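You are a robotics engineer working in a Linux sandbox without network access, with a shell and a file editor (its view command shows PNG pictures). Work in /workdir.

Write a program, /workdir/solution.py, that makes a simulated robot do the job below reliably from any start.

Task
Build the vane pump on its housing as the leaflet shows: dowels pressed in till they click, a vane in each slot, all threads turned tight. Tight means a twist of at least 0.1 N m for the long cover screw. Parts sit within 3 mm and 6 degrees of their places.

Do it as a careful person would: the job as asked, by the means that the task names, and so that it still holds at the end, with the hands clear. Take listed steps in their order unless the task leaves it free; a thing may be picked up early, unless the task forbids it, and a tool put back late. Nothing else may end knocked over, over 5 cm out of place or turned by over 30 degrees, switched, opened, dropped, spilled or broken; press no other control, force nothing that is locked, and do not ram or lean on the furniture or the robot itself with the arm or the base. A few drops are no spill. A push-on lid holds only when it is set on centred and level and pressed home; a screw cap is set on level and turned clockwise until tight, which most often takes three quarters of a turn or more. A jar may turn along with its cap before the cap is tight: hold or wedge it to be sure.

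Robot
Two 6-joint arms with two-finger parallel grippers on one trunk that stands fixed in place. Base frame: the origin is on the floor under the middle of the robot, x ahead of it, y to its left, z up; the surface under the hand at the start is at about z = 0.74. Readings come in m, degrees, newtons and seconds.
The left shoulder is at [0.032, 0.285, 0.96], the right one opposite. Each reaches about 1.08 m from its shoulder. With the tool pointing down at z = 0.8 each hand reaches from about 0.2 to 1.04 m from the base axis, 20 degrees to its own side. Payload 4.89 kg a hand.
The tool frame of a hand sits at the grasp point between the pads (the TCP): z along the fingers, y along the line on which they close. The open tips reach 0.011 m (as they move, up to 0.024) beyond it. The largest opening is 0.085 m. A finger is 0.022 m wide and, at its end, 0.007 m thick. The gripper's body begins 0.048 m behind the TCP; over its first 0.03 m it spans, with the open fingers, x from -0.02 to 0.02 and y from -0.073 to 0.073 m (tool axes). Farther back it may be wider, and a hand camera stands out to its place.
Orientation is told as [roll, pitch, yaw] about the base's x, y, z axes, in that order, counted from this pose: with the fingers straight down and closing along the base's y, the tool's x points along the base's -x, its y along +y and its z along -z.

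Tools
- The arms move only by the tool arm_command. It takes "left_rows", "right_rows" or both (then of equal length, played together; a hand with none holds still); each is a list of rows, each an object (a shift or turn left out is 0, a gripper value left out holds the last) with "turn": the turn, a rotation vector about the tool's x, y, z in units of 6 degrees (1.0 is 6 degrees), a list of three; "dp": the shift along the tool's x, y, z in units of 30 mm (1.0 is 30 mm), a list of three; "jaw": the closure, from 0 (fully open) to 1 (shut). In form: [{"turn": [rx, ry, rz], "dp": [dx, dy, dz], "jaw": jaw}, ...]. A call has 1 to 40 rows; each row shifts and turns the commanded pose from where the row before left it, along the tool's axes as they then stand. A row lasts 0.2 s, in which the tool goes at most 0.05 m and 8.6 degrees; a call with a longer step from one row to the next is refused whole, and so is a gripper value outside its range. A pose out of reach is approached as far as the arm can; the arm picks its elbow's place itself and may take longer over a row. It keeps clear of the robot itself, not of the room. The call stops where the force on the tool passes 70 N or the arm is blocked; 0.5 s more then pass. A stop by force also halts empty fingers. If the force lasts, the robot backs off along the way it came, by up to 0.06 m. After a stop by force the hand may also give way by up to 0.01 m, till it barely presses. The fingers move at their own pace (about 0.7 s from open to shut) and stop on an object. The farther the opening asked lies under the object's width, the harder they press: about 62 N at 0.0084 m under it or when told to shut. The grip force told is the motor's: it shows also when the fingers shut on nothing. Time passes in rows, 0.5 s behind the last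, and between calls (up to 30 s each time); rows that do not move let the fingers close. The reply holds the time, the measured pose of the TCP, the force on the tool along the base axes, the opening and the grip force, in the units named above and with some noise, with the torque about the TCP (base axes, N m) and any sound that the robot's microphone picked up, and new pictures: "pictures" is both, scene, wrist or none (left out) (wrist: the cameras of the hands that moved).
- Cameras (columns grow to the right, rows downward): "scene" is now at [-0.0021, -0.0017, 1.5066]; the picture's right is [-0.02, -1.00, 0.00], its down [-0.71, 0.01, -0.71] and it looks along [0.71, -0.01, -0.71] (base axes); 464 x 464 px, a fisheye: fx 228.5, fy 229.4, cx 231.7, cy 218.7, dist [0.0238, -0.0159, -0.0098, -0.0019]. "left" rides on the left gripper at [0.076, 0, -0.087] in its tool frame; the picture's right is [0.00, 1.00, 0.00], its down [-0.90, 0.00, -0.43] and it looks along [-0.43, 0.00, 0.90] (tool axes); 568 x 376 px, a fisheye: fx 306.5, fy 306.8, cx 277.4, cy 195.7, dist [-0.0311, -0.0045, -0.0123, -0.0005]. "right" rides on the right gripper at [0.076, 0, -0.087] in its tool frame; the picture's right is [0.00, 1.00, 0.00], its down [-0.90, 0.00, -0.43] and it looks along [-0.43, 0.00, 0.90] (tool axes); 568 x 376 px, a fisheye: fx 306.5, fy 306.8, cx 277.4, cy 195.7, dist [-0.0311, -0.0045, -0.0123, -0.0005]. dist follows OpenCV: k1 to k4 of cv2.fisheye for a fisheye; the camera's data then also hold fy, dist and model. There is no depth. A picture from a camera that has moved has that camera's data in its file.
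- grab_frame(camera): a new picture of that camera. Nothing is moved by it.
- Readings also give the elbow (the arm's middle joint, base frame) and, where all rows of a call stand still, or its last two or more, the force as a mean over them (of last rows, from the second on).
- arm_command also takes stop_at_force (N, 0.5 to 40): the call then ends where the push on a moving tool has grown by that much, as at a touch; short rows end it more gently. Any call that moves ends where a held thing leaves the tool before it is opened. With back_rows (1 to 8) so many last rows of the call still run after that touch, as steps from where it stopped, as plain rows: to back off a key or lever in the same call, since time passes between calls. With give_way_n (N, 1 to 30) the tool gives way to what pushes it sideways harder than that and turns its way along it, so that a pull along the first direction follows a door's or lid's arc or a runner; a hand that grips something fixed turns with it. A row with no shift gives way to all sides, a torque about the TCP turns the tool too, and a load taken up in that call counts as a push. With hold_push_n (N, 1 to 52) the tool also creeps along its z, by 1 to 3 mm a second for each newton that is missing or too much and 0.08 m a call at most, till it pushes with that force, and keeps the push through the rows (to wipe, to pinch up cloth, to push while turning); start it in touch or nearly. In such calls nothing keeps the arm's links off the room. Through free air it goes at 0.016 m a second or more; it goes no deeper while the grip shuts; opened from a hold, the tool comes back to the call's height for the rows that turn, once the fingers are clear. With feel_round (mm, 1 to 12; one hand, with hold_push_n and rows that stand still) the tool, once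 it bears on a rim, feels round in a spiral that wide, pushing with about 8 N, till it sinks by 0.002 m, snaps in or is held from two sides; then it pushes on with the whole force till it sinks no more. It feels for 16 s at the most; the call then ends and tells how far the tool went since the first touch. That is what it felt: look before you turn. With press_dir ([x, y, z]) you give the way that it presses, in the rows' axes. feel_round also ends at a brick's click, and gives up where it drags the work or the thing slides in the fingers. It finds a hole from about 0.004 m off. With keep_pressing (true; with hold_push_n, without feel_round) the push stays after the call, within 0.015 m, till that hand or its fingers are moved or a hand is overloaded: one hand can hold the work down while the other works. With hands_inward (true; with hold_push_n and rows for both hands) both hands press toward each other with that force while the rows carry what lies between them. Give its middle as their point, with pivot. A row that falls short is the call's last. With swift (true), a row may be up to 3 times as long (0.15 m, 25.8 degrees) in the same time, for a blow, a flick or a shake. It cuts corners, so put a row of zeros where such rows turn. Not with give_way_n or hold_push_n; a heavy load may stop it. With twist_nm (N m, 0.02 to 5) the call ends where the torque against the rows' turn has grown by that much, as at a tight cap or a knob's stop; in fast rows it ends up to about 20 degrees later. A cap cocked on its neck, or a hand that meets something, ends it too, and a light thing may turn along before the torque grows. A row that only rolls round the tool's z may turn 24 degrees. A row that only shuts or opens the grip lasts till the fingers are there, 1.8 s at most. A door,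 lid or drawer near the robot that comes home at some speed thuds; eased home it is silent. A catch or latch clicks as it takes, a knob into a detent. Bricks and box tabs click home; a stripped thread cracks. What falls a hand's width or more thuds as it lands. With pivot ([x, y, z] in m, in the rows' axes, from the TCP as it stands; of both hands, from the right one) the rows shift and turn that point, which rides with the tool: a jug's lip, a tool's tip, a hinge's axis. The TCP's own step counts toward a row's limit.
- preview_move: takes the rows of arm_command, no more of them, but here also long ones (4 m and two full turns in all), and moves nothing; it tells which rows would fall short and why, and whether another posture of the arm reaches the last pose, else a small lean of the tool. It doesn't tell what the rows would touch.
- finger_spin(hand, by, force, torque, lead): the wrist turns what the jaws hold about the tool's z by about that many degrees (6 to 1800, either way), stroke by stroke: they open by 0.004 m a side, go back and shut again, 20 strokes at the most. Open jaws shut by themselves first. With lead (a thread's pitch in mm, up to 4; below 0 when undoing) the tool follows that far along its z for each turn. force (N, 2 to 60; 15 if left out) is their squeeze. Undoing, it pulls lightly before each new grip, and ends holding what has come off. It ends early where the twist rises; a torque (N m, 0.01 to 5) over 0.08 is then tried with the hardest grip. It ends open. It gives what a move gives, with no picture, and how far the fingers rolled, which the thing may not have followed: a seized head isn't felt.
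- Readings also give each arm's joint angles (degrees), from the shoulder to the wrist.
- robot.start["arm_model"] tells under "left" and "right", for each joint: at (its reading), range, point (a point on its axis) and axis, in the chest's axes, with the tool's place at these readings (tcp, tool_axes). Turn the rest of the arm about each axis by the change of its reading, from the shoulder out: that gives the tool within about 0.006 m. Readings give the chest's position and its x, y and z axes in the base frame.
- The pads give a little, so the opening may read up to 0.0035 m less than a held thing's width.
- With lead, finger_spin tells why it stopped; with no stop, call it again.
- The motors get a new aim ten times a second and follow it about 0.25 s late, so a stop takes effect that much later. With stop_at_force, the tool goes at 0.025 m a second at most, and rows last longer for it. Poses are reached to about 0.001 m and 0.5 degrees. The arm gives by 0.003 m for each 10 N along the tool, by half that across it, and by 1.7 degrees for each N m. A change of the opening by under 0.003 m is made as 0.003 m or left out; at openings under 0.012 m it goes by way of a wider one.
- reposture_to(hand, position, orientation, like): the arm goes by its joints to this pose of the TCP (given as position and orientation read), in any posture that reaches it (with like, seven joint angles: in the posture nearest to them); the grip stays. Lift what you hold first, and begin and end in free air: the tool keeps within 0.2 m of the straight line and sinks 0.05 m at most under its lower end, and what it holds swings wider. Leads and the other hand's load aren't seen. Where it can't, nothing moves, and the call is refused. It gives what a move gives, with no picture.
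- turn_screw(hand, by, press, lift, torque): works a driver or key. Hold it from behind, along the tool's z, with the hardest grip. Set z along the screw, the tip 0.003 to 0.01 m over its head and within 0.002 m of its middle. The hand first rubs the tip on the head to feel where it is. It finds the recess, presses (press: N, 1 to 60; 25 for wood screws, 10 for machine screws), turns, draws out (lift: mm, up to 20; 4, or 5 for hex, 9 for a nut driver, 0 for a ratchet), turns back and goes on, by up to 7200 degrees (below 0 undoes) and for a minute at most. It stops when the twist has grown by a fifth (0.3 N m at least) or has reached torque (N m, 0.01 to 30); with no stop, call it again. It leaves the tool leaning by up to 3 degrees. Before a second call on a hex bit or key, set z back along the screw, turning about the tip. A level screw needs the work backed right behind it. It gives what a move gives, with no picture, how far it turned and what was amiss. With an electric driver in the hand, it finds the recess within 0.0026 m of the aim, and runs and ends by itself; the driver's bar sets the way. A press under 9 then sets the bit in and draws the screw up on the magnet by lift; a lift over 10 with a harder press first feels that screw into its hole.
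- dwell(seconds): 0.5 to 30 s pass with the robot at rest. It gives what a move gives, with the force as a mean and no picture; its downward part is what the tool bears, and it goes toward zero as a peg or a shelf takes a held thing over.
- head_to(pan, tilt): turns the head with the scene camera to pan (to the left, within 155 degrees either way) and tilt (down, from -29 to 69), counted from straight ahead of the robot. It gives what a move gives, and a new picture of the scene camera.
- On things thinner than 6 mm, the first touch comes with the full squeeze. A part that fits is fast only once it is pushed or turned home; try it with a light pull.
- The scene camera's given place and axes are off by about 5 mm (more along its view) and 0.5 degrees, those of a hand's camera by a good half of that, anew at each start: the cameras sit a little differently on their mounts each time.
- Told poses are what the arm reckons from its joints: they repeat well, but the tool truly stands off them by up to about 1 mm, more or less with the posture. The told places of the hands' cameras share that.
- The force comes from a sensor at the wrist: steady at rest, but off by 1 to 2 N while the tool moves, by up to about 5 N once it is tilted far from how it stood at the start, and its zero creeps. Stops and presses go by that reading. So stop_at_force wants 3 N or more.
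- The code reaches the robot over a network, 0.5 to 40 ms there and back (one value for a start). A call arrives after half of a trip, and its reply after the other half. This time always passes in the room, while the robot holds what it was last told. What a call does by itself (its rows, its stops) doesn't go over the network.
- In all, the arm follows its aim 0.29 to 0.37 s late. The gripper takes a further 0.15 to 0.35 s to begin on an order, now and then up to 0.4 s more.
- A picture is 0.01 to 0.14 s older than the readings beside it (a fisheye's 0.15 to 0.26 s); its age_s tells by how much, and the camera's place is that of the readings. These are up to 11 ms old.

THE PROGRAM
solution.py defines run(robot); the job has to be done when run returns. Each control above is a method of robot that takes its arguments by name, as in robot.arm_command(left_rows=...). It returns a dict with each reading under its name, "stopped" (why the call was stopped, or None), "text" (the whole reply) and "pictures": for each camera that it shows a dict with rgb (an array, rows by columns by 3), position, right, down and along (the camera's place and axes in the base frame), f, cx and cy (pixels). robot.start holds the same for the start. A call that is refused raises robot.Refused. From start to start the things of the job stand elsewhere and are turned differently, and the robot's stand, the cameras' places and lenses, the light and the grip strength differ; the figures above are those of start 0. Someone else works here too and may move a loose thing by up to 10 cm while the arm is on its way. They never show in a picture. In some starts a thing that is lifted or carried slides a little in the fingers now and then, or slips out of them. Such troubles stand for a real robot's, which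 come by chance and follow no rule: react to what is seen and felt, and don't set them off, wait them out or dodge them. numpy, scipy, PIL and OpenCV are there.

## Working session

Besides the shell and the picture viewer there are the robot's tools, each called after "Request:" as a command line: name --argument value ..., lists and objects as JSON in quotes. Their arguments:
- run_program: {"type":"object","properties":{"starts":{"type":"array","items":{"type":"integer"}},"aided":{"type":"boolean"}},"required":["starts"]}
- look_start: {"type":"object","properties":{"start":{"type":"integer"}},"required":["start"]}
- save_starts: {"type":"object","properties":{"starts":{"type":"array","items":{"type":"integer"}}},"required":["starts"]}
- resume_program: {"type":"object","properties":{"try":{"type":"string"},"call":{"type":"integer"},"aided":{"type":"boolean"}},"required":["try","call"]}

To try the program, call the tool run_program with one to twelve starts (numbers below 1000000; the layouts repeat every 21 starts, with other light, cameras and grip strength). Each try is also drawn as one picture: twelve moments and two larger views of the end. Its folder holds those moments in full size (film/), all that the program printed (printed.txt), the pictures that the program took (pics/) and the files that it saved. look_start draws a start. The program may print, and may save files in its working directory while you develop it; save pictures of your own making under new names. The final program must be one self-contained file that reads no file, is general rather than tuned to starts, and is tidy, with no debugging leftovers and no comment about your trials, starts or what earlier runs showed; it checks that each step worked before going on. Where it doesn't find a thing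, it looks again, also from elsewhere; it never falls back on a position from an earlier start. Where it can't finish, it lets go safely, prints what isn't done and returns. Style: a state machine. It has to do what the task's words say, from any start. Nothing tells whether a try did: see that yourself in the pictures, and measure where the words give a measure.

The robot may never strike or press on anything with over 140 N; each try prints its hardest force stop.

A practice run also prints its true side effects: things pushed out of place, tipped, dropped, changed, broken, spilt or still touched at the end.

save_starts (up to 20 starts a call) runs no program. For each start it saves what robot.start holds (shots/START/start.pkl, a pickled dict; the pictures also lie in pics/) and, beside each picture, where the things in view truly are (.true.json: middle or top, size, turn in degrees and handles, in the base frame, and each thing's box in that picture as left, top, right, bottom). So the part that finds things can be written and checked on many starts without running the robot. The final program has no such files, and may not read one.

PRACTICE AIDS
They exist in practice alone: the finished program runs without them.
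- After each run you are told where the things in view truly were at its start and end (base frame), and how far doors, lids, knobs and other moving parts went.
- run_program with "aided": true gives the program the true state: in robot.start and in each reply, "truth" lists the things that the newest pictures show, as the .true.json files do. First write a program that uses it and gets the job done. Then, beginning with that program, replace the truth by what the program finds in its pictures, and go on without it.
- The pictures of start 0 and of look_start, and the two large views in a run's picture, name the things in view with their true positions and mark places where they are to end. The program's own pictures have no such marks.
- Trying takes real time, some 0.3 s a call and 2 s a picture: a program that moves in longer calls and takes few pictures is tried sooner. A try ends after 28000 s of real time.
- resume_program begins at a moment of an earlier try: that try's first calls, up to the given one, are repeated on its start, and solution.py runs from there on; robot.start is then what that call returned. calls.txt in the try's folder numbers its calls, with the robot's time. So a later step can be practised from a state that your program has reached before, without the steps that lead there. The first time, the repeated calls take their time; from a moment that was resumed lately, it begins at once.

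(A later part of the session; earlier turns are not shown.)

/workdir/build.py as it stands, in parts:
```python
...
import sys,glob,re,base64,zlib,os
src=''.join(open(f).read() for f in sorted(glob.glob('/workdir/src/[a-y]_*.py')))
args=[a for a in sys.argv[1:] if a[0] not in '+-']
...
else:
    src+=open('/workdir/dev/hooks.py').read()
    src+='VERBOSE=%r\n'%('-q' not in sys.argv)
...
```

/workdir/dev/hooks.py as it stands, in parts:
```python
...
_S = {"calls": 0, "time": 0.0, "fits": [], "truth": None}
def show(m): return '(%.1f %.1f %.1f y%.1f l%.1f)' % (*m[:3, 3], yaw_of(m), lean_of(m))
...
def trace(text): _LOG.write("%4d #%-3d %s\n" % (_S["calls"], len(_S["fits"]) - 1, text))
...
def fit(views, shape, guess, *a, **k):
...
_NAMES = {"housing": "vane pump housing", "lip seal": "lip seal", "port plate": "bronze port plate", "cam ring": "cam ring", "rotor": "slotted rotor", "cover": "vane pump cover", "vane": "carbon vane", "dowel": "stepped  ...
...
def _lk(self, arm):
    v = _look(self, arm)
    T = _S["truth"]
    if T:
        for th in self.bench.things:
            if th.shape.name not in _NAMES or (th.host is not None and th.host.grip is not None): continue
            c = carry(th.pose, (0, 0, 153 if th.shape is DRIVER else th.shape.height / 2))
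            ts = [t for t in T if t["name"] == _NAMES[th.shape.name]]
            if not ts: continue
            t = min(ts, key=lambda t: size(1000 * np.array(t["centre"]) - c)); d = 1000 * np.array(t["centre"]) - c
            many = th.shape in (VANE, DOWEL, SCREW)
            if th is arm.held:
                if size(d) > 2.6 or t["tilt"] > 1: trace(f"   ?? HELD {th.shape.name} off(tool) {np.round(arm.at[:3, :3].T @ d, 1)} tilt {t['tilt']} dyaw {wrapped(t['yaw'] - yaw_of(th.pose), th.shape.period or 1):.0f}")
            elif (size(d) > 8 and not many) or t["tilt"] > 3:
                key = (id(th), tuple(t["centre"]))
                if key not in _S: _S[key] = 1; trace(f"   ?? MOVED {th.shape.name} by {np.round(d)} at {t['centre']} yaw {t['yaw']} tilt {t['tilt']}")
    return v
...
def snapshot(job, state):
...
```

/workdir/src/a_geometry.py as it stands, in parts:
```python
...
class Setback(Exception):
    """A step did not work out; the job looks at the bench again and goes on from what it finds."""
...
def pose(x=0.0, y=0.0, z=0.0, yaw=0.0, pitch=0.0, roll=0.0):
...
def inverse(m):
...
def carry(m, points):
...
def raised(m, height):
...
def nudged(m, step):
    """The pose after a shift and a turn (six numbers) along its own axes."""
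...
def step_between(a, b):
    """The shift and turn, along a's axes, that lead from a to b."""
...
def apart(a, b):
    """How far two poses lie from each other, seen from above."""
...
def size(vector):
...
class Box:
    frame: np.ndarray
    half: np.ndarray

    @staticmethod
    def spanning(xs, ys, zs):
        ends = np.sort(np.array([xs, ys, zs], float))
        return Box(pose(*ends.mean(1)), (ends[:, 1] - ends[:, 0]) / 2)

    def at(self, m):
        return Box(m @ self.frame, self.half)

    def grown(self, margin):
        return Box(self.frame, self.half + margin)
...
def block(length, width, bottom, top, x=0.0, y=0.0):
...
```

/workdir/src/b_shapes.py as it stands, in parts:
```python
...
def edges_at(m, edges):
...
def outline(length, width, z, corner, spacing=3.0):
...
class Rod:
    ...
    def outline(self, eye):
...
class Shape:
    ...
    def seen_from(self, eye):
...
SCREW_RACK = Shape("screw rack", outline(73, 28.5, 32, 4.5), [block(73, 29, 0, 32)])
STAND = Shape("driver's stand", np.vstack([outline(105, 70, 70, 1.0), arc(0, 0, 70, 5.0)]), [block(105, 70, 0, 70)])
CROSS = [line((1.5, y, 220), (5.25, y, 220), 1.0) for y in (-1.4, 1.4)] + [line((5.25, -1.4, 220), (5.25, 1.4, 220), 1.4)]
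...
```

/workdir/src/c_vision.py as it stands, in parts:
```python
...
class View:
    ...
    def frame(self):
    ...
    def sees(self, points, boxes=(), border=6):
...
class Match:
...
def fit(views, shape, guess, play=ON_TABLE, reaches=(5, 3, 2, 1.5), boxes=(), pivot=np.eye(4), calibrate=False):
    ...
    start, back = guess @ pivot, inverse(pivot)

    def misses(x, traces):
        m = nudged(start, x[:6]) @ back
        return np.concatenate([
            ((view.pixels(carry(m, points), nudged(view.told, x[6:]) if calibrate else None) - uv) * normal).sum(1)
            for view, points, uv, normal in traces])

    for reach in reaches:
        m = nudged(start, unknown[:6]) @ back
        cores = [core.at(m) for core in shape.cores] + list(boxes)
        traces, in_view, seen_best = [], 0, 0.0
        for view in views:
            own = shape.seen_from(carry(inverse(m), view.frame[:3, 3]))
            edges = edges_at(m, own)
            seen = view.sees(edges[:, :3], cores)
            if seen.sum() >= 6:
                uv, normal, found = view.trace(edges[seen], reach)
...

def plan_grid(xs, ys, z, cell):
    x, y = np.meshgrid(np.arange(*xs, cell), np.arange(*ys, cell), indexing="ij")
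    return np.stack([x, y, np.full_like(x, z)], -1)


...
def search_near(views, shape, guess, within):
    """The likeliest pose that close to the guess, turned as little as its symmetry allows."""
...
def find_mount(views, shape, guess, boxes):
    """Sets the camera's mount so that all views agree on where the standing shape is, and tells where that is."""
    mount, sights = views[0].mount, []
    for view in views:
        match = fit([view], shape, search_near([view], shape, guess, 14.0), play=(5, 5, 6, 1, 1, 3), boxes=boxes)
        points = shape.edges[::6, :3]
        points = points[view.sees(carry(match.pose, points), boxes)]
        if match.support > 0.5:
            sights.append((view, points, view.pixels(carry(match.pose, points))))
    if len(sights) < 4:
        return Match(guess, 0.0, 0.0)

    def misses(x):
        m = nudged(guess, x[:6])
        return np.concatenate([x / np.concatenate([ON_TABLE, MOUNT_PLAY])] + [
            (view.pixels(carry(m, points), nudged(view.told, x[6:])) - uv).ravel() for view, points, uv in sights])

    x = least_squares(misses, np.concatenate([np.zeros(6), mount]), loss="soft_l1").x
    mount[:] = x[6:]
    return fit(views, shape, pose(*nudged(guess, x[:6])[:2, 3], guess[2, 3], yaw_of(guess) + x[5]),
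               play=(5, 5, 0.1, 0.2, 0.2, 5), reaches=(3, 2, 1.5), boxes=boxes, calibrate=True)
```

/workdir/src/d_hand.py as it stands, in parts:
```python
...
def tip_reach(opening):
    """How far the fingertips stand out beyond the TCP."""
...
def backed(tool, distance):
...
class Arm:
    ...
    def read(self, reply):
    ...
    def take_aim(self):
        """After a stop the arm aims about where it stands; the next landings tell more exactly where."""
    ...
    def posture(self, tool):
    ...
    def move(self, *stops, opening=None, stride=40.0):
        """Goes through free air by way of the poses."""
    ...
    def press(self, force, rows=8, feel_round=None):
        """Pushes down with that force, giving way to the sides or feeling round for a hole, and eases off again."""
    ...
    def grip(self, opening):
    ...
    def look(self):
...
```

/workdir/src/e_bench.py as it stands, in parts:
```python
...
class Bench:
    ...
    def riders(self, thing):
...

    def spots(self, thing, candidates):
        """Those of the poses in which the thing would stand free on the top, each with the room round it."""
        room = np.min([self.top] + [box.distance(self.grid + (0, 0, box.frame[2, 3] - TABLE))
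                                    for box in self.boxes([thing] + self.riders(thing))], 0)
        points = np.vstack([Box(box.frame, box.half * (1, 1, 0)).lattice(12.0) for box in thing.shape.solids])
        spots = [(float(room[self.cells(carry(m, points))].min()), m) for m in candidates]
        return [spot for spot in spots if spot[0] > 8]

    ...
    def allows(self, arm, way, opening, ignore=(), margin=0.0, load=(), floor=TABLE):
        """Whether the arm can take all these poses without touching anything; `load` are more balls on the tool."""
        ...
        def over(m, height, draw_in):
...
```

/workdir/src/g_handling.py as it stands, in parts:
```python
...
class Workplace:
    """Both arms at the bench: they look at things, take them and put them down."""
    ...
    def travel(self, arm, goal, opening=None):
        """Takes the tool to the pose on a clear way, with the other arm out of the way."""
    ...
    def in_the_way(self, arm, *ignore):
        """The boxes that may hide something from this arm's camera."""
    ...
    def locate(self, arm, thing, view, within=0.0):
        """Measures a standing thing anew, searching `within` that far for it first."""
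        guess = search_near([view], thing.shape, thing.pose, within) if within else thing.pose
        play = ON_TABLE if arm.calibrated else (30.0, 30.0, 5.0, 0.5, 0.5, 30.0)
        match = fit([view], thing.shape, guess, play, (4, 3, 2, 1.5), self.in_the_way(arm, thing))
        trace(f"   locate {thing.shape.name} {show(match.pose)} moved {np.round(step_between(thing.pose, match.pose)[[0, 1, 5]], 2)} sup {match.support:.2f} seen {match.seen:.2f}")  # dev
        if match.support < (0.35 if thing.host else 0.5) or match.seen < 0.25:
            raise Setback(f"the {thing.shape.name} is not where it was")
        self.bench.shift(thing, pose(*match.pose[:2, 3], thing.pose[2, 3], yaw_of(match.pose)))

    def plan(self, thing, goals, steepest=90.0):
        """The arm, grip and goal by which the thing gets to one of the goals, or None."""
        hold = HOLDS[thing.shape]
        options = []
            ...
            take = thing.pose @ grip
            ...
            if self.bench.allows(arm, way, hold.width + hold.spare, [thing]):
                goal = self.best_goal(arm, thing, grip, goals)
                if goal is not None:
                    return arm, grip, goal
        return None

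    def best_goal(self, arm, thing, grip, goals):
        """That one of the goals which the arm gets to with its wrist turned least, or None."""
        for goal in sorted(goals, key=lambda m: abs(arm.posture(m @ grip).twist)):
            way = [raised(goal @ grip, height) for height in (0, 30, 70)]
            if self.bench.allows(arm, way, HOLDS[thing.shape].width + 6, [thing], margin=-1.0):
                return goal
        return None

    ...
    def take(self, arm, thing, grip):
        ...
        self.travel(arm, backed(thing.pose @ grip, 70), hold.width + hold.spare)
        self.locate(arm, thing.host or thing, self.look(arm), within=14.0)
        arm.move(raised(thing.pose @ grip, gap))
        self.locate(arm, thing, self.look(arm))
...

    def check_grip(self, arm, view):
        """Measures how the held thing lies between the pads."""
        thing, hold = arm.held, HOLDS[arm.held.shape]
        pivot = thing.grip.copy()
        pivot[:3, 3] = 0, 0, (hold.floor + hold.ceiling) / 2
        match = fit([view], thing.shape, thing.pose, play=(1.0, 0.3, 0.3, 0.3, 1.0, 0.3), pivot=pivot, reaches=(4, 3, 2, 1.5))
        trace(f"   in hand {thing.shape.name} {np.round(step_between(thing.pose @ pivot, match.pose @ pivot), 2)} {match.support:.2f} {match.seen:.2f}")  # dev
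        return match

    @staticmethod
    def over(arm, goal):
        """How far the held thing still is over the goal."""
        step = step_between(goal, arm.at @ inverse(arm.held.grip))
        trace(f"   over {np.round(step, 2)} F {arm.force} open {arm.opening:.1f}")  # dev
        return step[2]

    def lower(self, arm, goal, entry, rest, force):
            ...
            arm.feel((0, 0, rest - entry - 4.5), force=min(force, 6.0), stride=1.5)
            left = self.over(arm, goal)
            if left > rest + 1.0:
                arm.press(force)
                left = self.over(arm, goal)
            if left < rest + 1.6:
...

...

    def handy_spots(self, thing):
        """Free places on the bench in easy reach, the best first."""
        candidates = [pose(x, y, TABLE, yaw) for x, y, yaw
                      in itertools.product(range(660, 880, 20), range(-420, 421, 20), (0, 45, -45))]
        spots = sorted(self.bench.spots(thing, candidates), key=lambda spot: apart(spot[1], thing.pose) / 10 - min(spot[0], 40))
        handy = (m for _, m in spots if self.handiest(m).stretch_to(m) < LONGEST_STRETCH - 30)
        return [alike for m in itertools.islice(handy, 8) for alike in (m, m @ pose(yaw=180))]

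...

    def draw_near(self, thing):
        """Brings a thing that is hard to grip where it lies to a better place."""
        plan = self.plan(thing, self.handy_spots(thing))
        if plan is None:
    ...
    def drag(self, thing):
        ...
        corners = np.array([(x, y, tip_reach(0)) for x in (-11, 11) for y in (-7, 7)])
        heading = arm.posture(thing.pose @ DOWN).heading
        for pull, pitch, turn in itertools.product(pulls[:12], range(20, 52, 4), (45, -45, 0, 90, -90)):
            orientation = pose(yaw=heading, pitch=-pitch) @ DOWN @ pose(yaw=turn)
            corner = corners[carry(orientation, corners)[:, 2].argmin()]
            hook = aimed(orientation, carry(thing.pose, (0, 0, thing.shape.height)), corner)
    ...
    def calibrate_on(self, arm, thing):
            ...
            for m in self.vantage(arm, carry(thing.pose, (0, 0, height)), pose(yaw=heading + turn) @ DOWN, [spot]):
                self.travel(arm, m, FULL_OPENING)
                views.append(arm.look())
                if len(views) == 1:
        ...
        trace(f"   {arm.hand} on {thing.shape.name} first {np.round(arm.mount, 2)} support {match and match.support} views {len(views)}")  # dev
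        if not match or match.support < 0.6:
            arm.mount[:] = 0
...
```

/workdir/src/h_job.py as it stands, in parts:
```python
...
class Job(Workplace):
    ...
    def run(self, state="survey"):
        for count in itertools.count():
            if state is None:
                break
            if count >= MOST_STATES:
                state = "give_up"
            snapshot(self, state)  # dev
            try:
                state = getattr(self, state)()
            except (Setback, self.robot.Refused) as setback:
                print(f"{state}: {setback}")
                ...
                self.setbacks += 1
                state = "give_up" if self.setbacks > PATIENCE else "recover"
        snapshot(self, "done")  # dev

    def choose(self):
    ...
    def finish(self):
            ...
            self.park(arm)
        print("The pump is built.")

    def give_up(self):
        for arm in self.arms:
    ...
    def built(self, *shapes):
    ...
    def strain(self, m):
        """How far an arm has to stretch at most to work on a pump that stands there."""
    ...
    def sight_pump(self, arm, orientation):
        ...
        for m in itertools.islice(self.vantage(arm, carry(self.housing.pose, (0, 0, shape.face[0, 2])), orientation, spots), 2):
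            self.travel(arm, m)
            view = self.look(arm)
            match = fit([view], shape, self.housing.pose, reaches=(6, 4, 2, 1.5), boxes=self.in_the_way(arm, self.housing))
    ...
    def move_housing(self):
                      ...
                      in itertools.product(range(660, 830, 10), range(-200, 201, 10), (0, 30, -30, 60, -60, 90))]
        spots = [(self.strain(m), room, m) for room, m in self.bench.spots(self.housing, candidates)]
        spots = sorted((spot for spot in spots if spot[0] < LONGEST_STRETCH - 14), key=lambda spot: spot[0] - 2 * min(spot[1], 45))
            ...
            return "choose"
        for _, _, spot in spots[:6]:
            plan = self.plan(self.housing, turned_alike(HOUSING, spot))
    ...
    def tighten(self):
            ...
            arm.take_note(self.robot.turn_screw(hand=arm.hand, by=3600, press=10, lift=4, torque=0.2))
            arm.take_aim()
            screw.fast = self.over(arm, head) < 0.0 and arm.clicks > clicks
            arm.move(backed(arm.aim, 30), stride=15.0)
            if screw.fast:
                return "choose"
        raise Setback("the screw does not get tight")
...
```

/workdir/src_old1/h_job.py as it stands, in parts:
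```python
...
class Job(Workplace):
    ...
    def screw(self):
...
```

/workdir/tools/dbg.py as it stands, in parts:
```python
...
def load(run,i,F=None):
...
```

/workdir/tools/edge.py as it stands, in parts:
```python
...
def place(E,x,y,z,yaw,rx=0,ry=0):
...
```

```bash
cd /workdir; cat > tools/ed.py <<'E'
def sub(path, old, new, count=1):
    path='/workdir/src/'+path if not path.startswith('/') else path
    import glob
    path=glob.glob(path+'*')[0] if not path.endswith('.py') else path
    s=open(path).read()
    assert s.count(old)>=1, ('missing',path,old[:70])
    assert count!=1 or s.count(old)==1, ('ambiguous',path,old[:70])
    open(path,'w').write(s.replace(old,new))
def between(path, a, b, new):
    import glob
    path=glob.glob('/workdir/src/'+path+'*')[0]
    s=open(path).read(); i=s.index(a); j=s.index(b,i+1) if b else len(s)
    open(path,'w').write(s[:i]+new+s[j:])
E
cd tools; python - <<'E'
from ed import *
between('c_','    for reach in reaches:\n        m = nudged(start','def plan_grid','''    def traced(reach):
        m = nudged(start, unknown[:6]) @ back
        cores = [core.at(m) for core in shape.cores] + list(boxes)
        traces, counts, shares = [], [], [0.0]
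        for view in views:
            own = shape.seen_from(carry(inverse(m), view.frame[:3, 3]))
            edges = edges_at(m, own)
            seen = view.sees(edges[:, :3], cores)
            if seen.sum() >= 6:
                uv, normal, found = view.trace(edges[seen], reach)
                traces.append((view, own[seen][found, :3], uv[found], normal[found]))
                counts.append(seen.sum())
                shares.append(seen.mean())
        return traces if sum(len(uv) for _, _, uv, _ in traces) >= 6 else None, sum(counts), max(shares)

    for reach in reaches:
        traces, _, seen = traced(reach)
        if not traces:
            return Match(guess, 0.0, seen)
        miss = misses(unknown, traces)
        slopes = np.stack([(misses(unknown + 0.01 * e, traces) - miss) / 0.01 for e in np.eye(len(spread))], 1)
        change = np.zeros(len(spread))
        for _ in range(6):
            weight = 1 / (1 + ((miss + slopes @ change) / (0.3 * reach)) ** 2) ** 2
            normal_matrix = slopes.T @ (slopes * weight[:, None]) + np.diag(spread ** -2.0)
            change = -np.linalg.solve(normal_matrix, slopes.T @ (weight * miss) + unknown / spread ** 2)
        unknown = unknown + change
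        if calibrate:
            mount[:] = unknown[6:]
    traces, count, seen = traced(2.5)
    m = nudged(start, unknown[:6]) @ back
    if not shape.period:
        m = m @ pose(yaw=-step_between(guess, m)[5])
    return Match(m, (np.abs(misses(unknown, traces)) < 1.6).sum() / count if traces else 0.0, seen)


''')
sub('c_','        if match.support > 0.5:\n            sights','        if match.support > 0.6:\n            sights')
sub('b_','''arc(0, 0, 70, 5.0)]), [block(105, 70, 0, 70)])''','''arc(0, 0, 70, 5.0)]), [block(105, 70, 0, 70)],
              more=[outline(105, 70, 0, 1.0, 6.0)], cores=[block(104, 69, 0.5, 69.5)])''')
sub('g_','''        play = ON_TABLE if arm.calibrated else (30.0, 30.0, 5.0, 0.5, 0.5, 30.0)
        match = fit([view], thing.shape, guess, play, (4, 3, 2, 1.5), self.in_the_way(arm, thing))
''','''        play = ON_TABLE if arm.calibrated else (30.0, 30.0, 5.0, 0.5, 0.5, 30.0)
        match = fit([view], thing.shape, guess, play, (4, 3, 2, 1.5), self.in_the_way(arm, thing))
''')
sub('g_','(0.35 if thing.host else 0.5)','(0.45 if thing.host else 0.5)')
sub('g_','''        self.locate(arm, thing.host or thing, self.look(arm), within=14.0)
''','''        self.locate(arm, thing if thing.shape is DRIVER else thing.host or thing, self.look(arm), within=14.0)
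''')
sub('g_','''                goal = self.best_goal(arm, thing, grip, goals)
                if goal is not None:
                    return arm, grip, goal''','''                goal = self.best_goal(arm, thing, grip, goals, spare=1.5)
                if goal is not None:
                    return arm, grip, goal''')
sub('g_','''    def best_goal(self, arm, thing, grip, goals):
        """That one of the goals which the arm gets to with its wrist turned least, or None."""
        for goal in sorted(goals, key=lambda m: abs(arm.posture(m @ grip).twist)):
            way = [raised(goal @ grip, height) for height in (0, 30, 70)]
            if self.bench.allows(arm, way, HOLDS[thing.shape].width + 6, [thing], margin=-1.0):
                return goal
''','''    def best_goal(self, arm, thing, grip, goals, spare=0.0):
        """That one of the goals which the arm gets to with its wrist turned least, or None."""
        for goal in sorted(goals, key=lambda m: abs(arm.posture(m @ grip).twist)):
            way = [raised(goal @ grip, height) for height in (0, 30, 70)]
            if (all(arm.posture(m).stretch < LONGEST_STRETCH - 3 * spare for m in way)
                    and self.bench.allows(arm, way, HOLDS[thing.shape].width + 6, [thing], margin=spare - 2.5)):
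                return goal
''')
between('g_','    def check_grip','    @staticmethod\n    def over','''    def check_grip(self, arm, view):
        """Measures how far the held thing has slid between the pads."""
        thing = arm.held
        pads = backed(thing.grip, 4 - tip_reach(arm.opening))
        boxes = self.in_the_way(arm, thing)
        matches = [fit([view], thing.shape, raised(thing.pose, -drop), (1.0, 0.3, 3.0, 0.3, 1.5, 0.3), (3, 2, 1.5), boxes, pads)
                   for drop in (0, 3, 6, 9, 12)]
        best = max(matches, key=lambda match: match.support - 0.02 * size(step_between(thing.pose, match.pose)))
        slide = step_between(thing.pose @ pads, best.pose @ pads)
        trace(f"   in hand {thing.shape.name} {np.round(slide, 2)} {best.support:.2f} {best.seen:.2f} of {np.round([m.support for m in matches], 2)}")  # dev
        if best.support > 0.55 and best.seen > 0.2 and size(slide) > 2.0:
            trace("   ?? SLID")  # dev
            thing.pose, thing.grip = best.pose, inverse(best.pose) @ arm.at

''')
sub('g_','''            left = self.over(arm, goal)
            if left > rest + 1.0:
                arm.press(force)
''','''            if self.over(arm, goal) > rest + 2.0:
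                self.check_grip(arm, self.look(arm))
            left = self.over(arm, goal)
            if left > rest + 1.0:
                arm.press(force)
''')
sub('g_','''    def handy_spots(self, thing):
        """Free places on the bench in easy reach, the best first."""
''','''    def handy_spots(self, thing, keep_free=None):
        """Free places on the bench in easy reach, the best first."""
''')
sub('g_','''(0, 45, -45))]
''','''(0, 45, -45))
                      if keep_free is None or apart(pose(x, y), keep_free) > 110 + thing.shape.radius]
''')
sub('g_','''    def draw_near(self, thing):
        """Brings a thing that is hard to grip where it lies to a better place."""
        plan = self.plan(thing, self.handy_spots(thing))''','''    def draw_near(self, thing, keep_free=None):
        """Brings a thing that is hard to grip where it lies, or in the way, to a better place."""
        plan = self.plan(thing, self.handy_spots(thing, keep_free))''')
sub('g_','''        heading = arm.posture(thing.pose @ DOWN).heading
        views = []
''','''        heading = arm.posture(thing.pose @ DOWN).heading
        views = []
        arm.grip(FULL_OPENING)
''')
sub('g_','''                self.travel(arm, m, FULL_OPENING)
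                views''','''                self.travel(arm, m)
                views''')
sub('g_','match.support < 0.6:','match.support < 0.7:')
sub('e_','''    def spots(self, thing, candidates):''','''    def spots(self, thing, candidates, ignore=()):''')
sub('e_','self.boxes([thing] + self.riders(thing))], 0)','self.boxes([thing, *self.riders(thing), *ignore])], 0)')
between('h_','        spots = [(self.strain(m), room, m)','        for _, _, spot in spots[:6]','''        candidates = [m for m in candidates if self.strain(m) < LONGEST_STRETCH - 14]
        loose = [thing for thing in self.bench.things if thing.shape in LOOSE[1:] and thing.host is None]
        loose.sort(key=lambda thing: apart(thing.pose, pose(720.0)))
        for blockers in itertools.chain(*(itertools.combinations(loose, count) for count in range(4))):
            spots = sorted(self.bench.spots(self.housing, candidates, blockers),
                           key=lambda spot: self.strain(spot[1]) - 2 * min(spot[0], 45))
            if spots:
                break
        else:
            raise Setback("there is no place for the housing")
        trace(f"   spots {[(round(s[0]), show(s[1])) for s in spots[:2]]} {[b.shape.name for b in blockers]}")  # dev
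        if blockers:
            self.draw_near(blockers[0], keep_free=spots[0][1])
            return "choose"
''')
sub('h_','for _, _, spot in spots[:6]','for _, spot in spots[:6]')
sub('h_','''            arm.take_aim()
            screw.fast = self.over(arm, head) < 0.0 and arm.clicks > clicks
            arm.move(backed(arm.aim, 30), stride=15.0)
''','''            arm.take_aim()
            self.check_grip(arm, self.look(arm))
            screw.fast = self.over(arm, head) < 0.0 and arm.clicks > clicks
            arm.move(backed(arm.aim, 30), stride=15.0)
''')
sub('h_','''        for count in itertools.count():
            if state is None:
                break
            if count >= MOST_STATES:
                state = "give_up"
            snapshot(self, state)  # dev
            try:
                state = getattr(self, state)()
''','''        for _ in range(MOST_STATES):
            snapshot(self, state)  # dev
            try:
                state = getattr(self, state)()
''')
sub('h_','''                state = "give_up" if self.setbacks > PATIENCE else "recover"
        snapshot(self, "done")  # dev
''','''                state = "recover"
            if state == "done" or self.setbacks > PATIENCE:
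                break
        snapshot(self, "done")  # dev
        if state != "done":
            self.give_up()
''')
sub('h_','''        print("The pump is built.")
''','''        print("The pump is built.")
        return "done"
''')
E
cd ..; python - <<'E'
p='dev/hooks.py'; s=open(p).read()
s=s.replace('''                if size(d) > 2.6 or t["tilt"] > 1: trace(''','''                if size(d) > 2.2 or t["tilt"] > (3 if th.shape is VANE else 2): trace(''')
s+='''
_release = Workplace.release
def _rl(self, arm, m, widen):
    if _S["truth"]: self.look(arm)
    return _release(self, arm, m, widen)
Workplace.release = _rl
'''
open(p,'w').write(s)
E
cat > dev/x5.py <<'E'
_recover = Job.recover
def _rc(self):
    for th in self.bench.things:
        if th.strayed:
            arm = min(self.arms, key=lambda a: apart(a.at, th.pose))
            trace(f"   ?? LOST {th.shape.name} at {show(th.pose)}")
            snapshot(self, "lost")
            self.robot.dwell(seconds=1.0)
            arm.move(raised(arm.aim, 60), opening=FULL_OPENING)
            self.look(arm)
            trace("   ?? " + str([t for t in _S["truth"] if t["name"] == _NAMES[th.shape.name]][:6]))
            if th.shape not in LOOSE: raise RuntimeError("stray")
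    return _recover(self)
Job.recover = _rc
E
./build.py dev +dev/x5.py; cd tools; python t7.py 0 3 5 8 2>&1 | cut -c1-200; python - <<'E'
from dbg import *
for s,i in ((0,133),(0,139),(6,126),(8,126),(8,135),(2,145)):
    f,vs,sh,k=load('031_start%d'%s,i)
    g=search_near(vs,STAND,f['guess'],14); m=fit(vs,STAND,g,**k); print('stand',show(m.pose),round(m.support,2))
    g=search_near(vs,DRIVER,raised(f['guess'],6),14); m=fit(vs,DRIVER,g,ON_TABLE,(4,3,2,1.5)); print('   driver',show(g),show(m.pose),round(m.support,2))
E
```

```text
       driver votes 8.5 at 854 -372 [0.31] err [-3. -1.] 0.0
0 12s err [3, 7, 6, 2, 5, 6, 6, 4, 4]  .56[.56 .25 .22]  .75[.75 .26 .24]  .69[.69 .51 .45]  .72[.72 .38 .3 ]  .58[.58 .11 .06]  .57[.57 .53 .46]  .71[.71 .38 .29]  .81[.81 .37 .28]  .80[.8  .41 .34]
       driver votes 8.5 at 858 -368 [0.32] err [-0.  1.] 0.0
3 11s err [1, 4, 5, 5, 4, 1, 4, 1, 1]  .54[.54 .2  .18]  .63[.63 .28 .26]  .63[.63 .56 .38]  .62[.62 .39 .34]  .48[.48 .13 .13]  .66[.66 .46 .36]  .55[.55 .34 .2 ]  .81[.81 .35 .26]  .78[.78 .39 .32]
       driver votes 2.4 at 910 -476 [0.3] err [-3.  4.] 0.0
5 11s err [6, 6, 6, 5, 5, 5, 5, 4, 4]  .61[.61 .25 .2 ]  .75[.75 .29 .28]  .61[.61 .46 .36]  .71[.71 .43 .43]  .56[.56 .19 .14]  .59[.59 .59 .38]  .68[.68 .37 .34]  .75[.75 .39 .34]  .61[.61 .49 .43]
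       driver votes 2.7 at 858 -480 [0.4] err [-0. -3.] 0.0
8 11s err [1, 3, 3, 1, 3, 2, 3, 2, 2]  .55[.55 .27 .22]  .85[.85 .28 .27]  .67[.67 .57 .45]  .85[.85 .42 .35]  .51[.51 .15 .1 ]  .69[.69 .49 .49]  .76[.76 .38 .33]  .83[.83 .28 .24]  .82[.82 .37 .34]
stand (849.3 -369.2 740.0 y0.2 l0.0) 0.69
   driver (848.7 -371.3 746.0 y-0.0 l0.0) (849.1 -371.3 746.0 y-1.5 l0.0) 0.78
stand (849.0 -369.9 740.0 y-0.1 l0.0) 0.78
   driver (849.4 -371.7 746.0 y-5.8 l0.0) (849.0 -371.7 746.0 y-1.7 l0.0) 0.74
stand (900.0 -419.7 740.0 y0.0 l0.0) 0.74
   driver (900.0 -421.9 746.0 y5.7 l0.0) (900.4 -421.4 746.0 y-1.5 l0.0) 0.77
stand (849.8 -469.9 740.0 y-0.2 l0.0) 0.77
   driver (850.1 -471.1 746.0 y-5.8 l0.0) (850.3 -471.5 746.0 y-1.2 l0.0) 0.69
stand (849.7 -470.0 740.0 y0.1 l0.0) 0.85
   driver (862.2 -461.3 746.0 y-84.0 l0.0) (861.9 -461.9 746.0 y-72.4 l0.0) 0.51
stand (850.0 -320.4 740.0 y-0.1 l0.0) 0.75
   driver (850.4 -321.3 746.0 y0.0 l0.0) (849.4 -321.6 746.0 y-0.6 l0.0) 0.75
```

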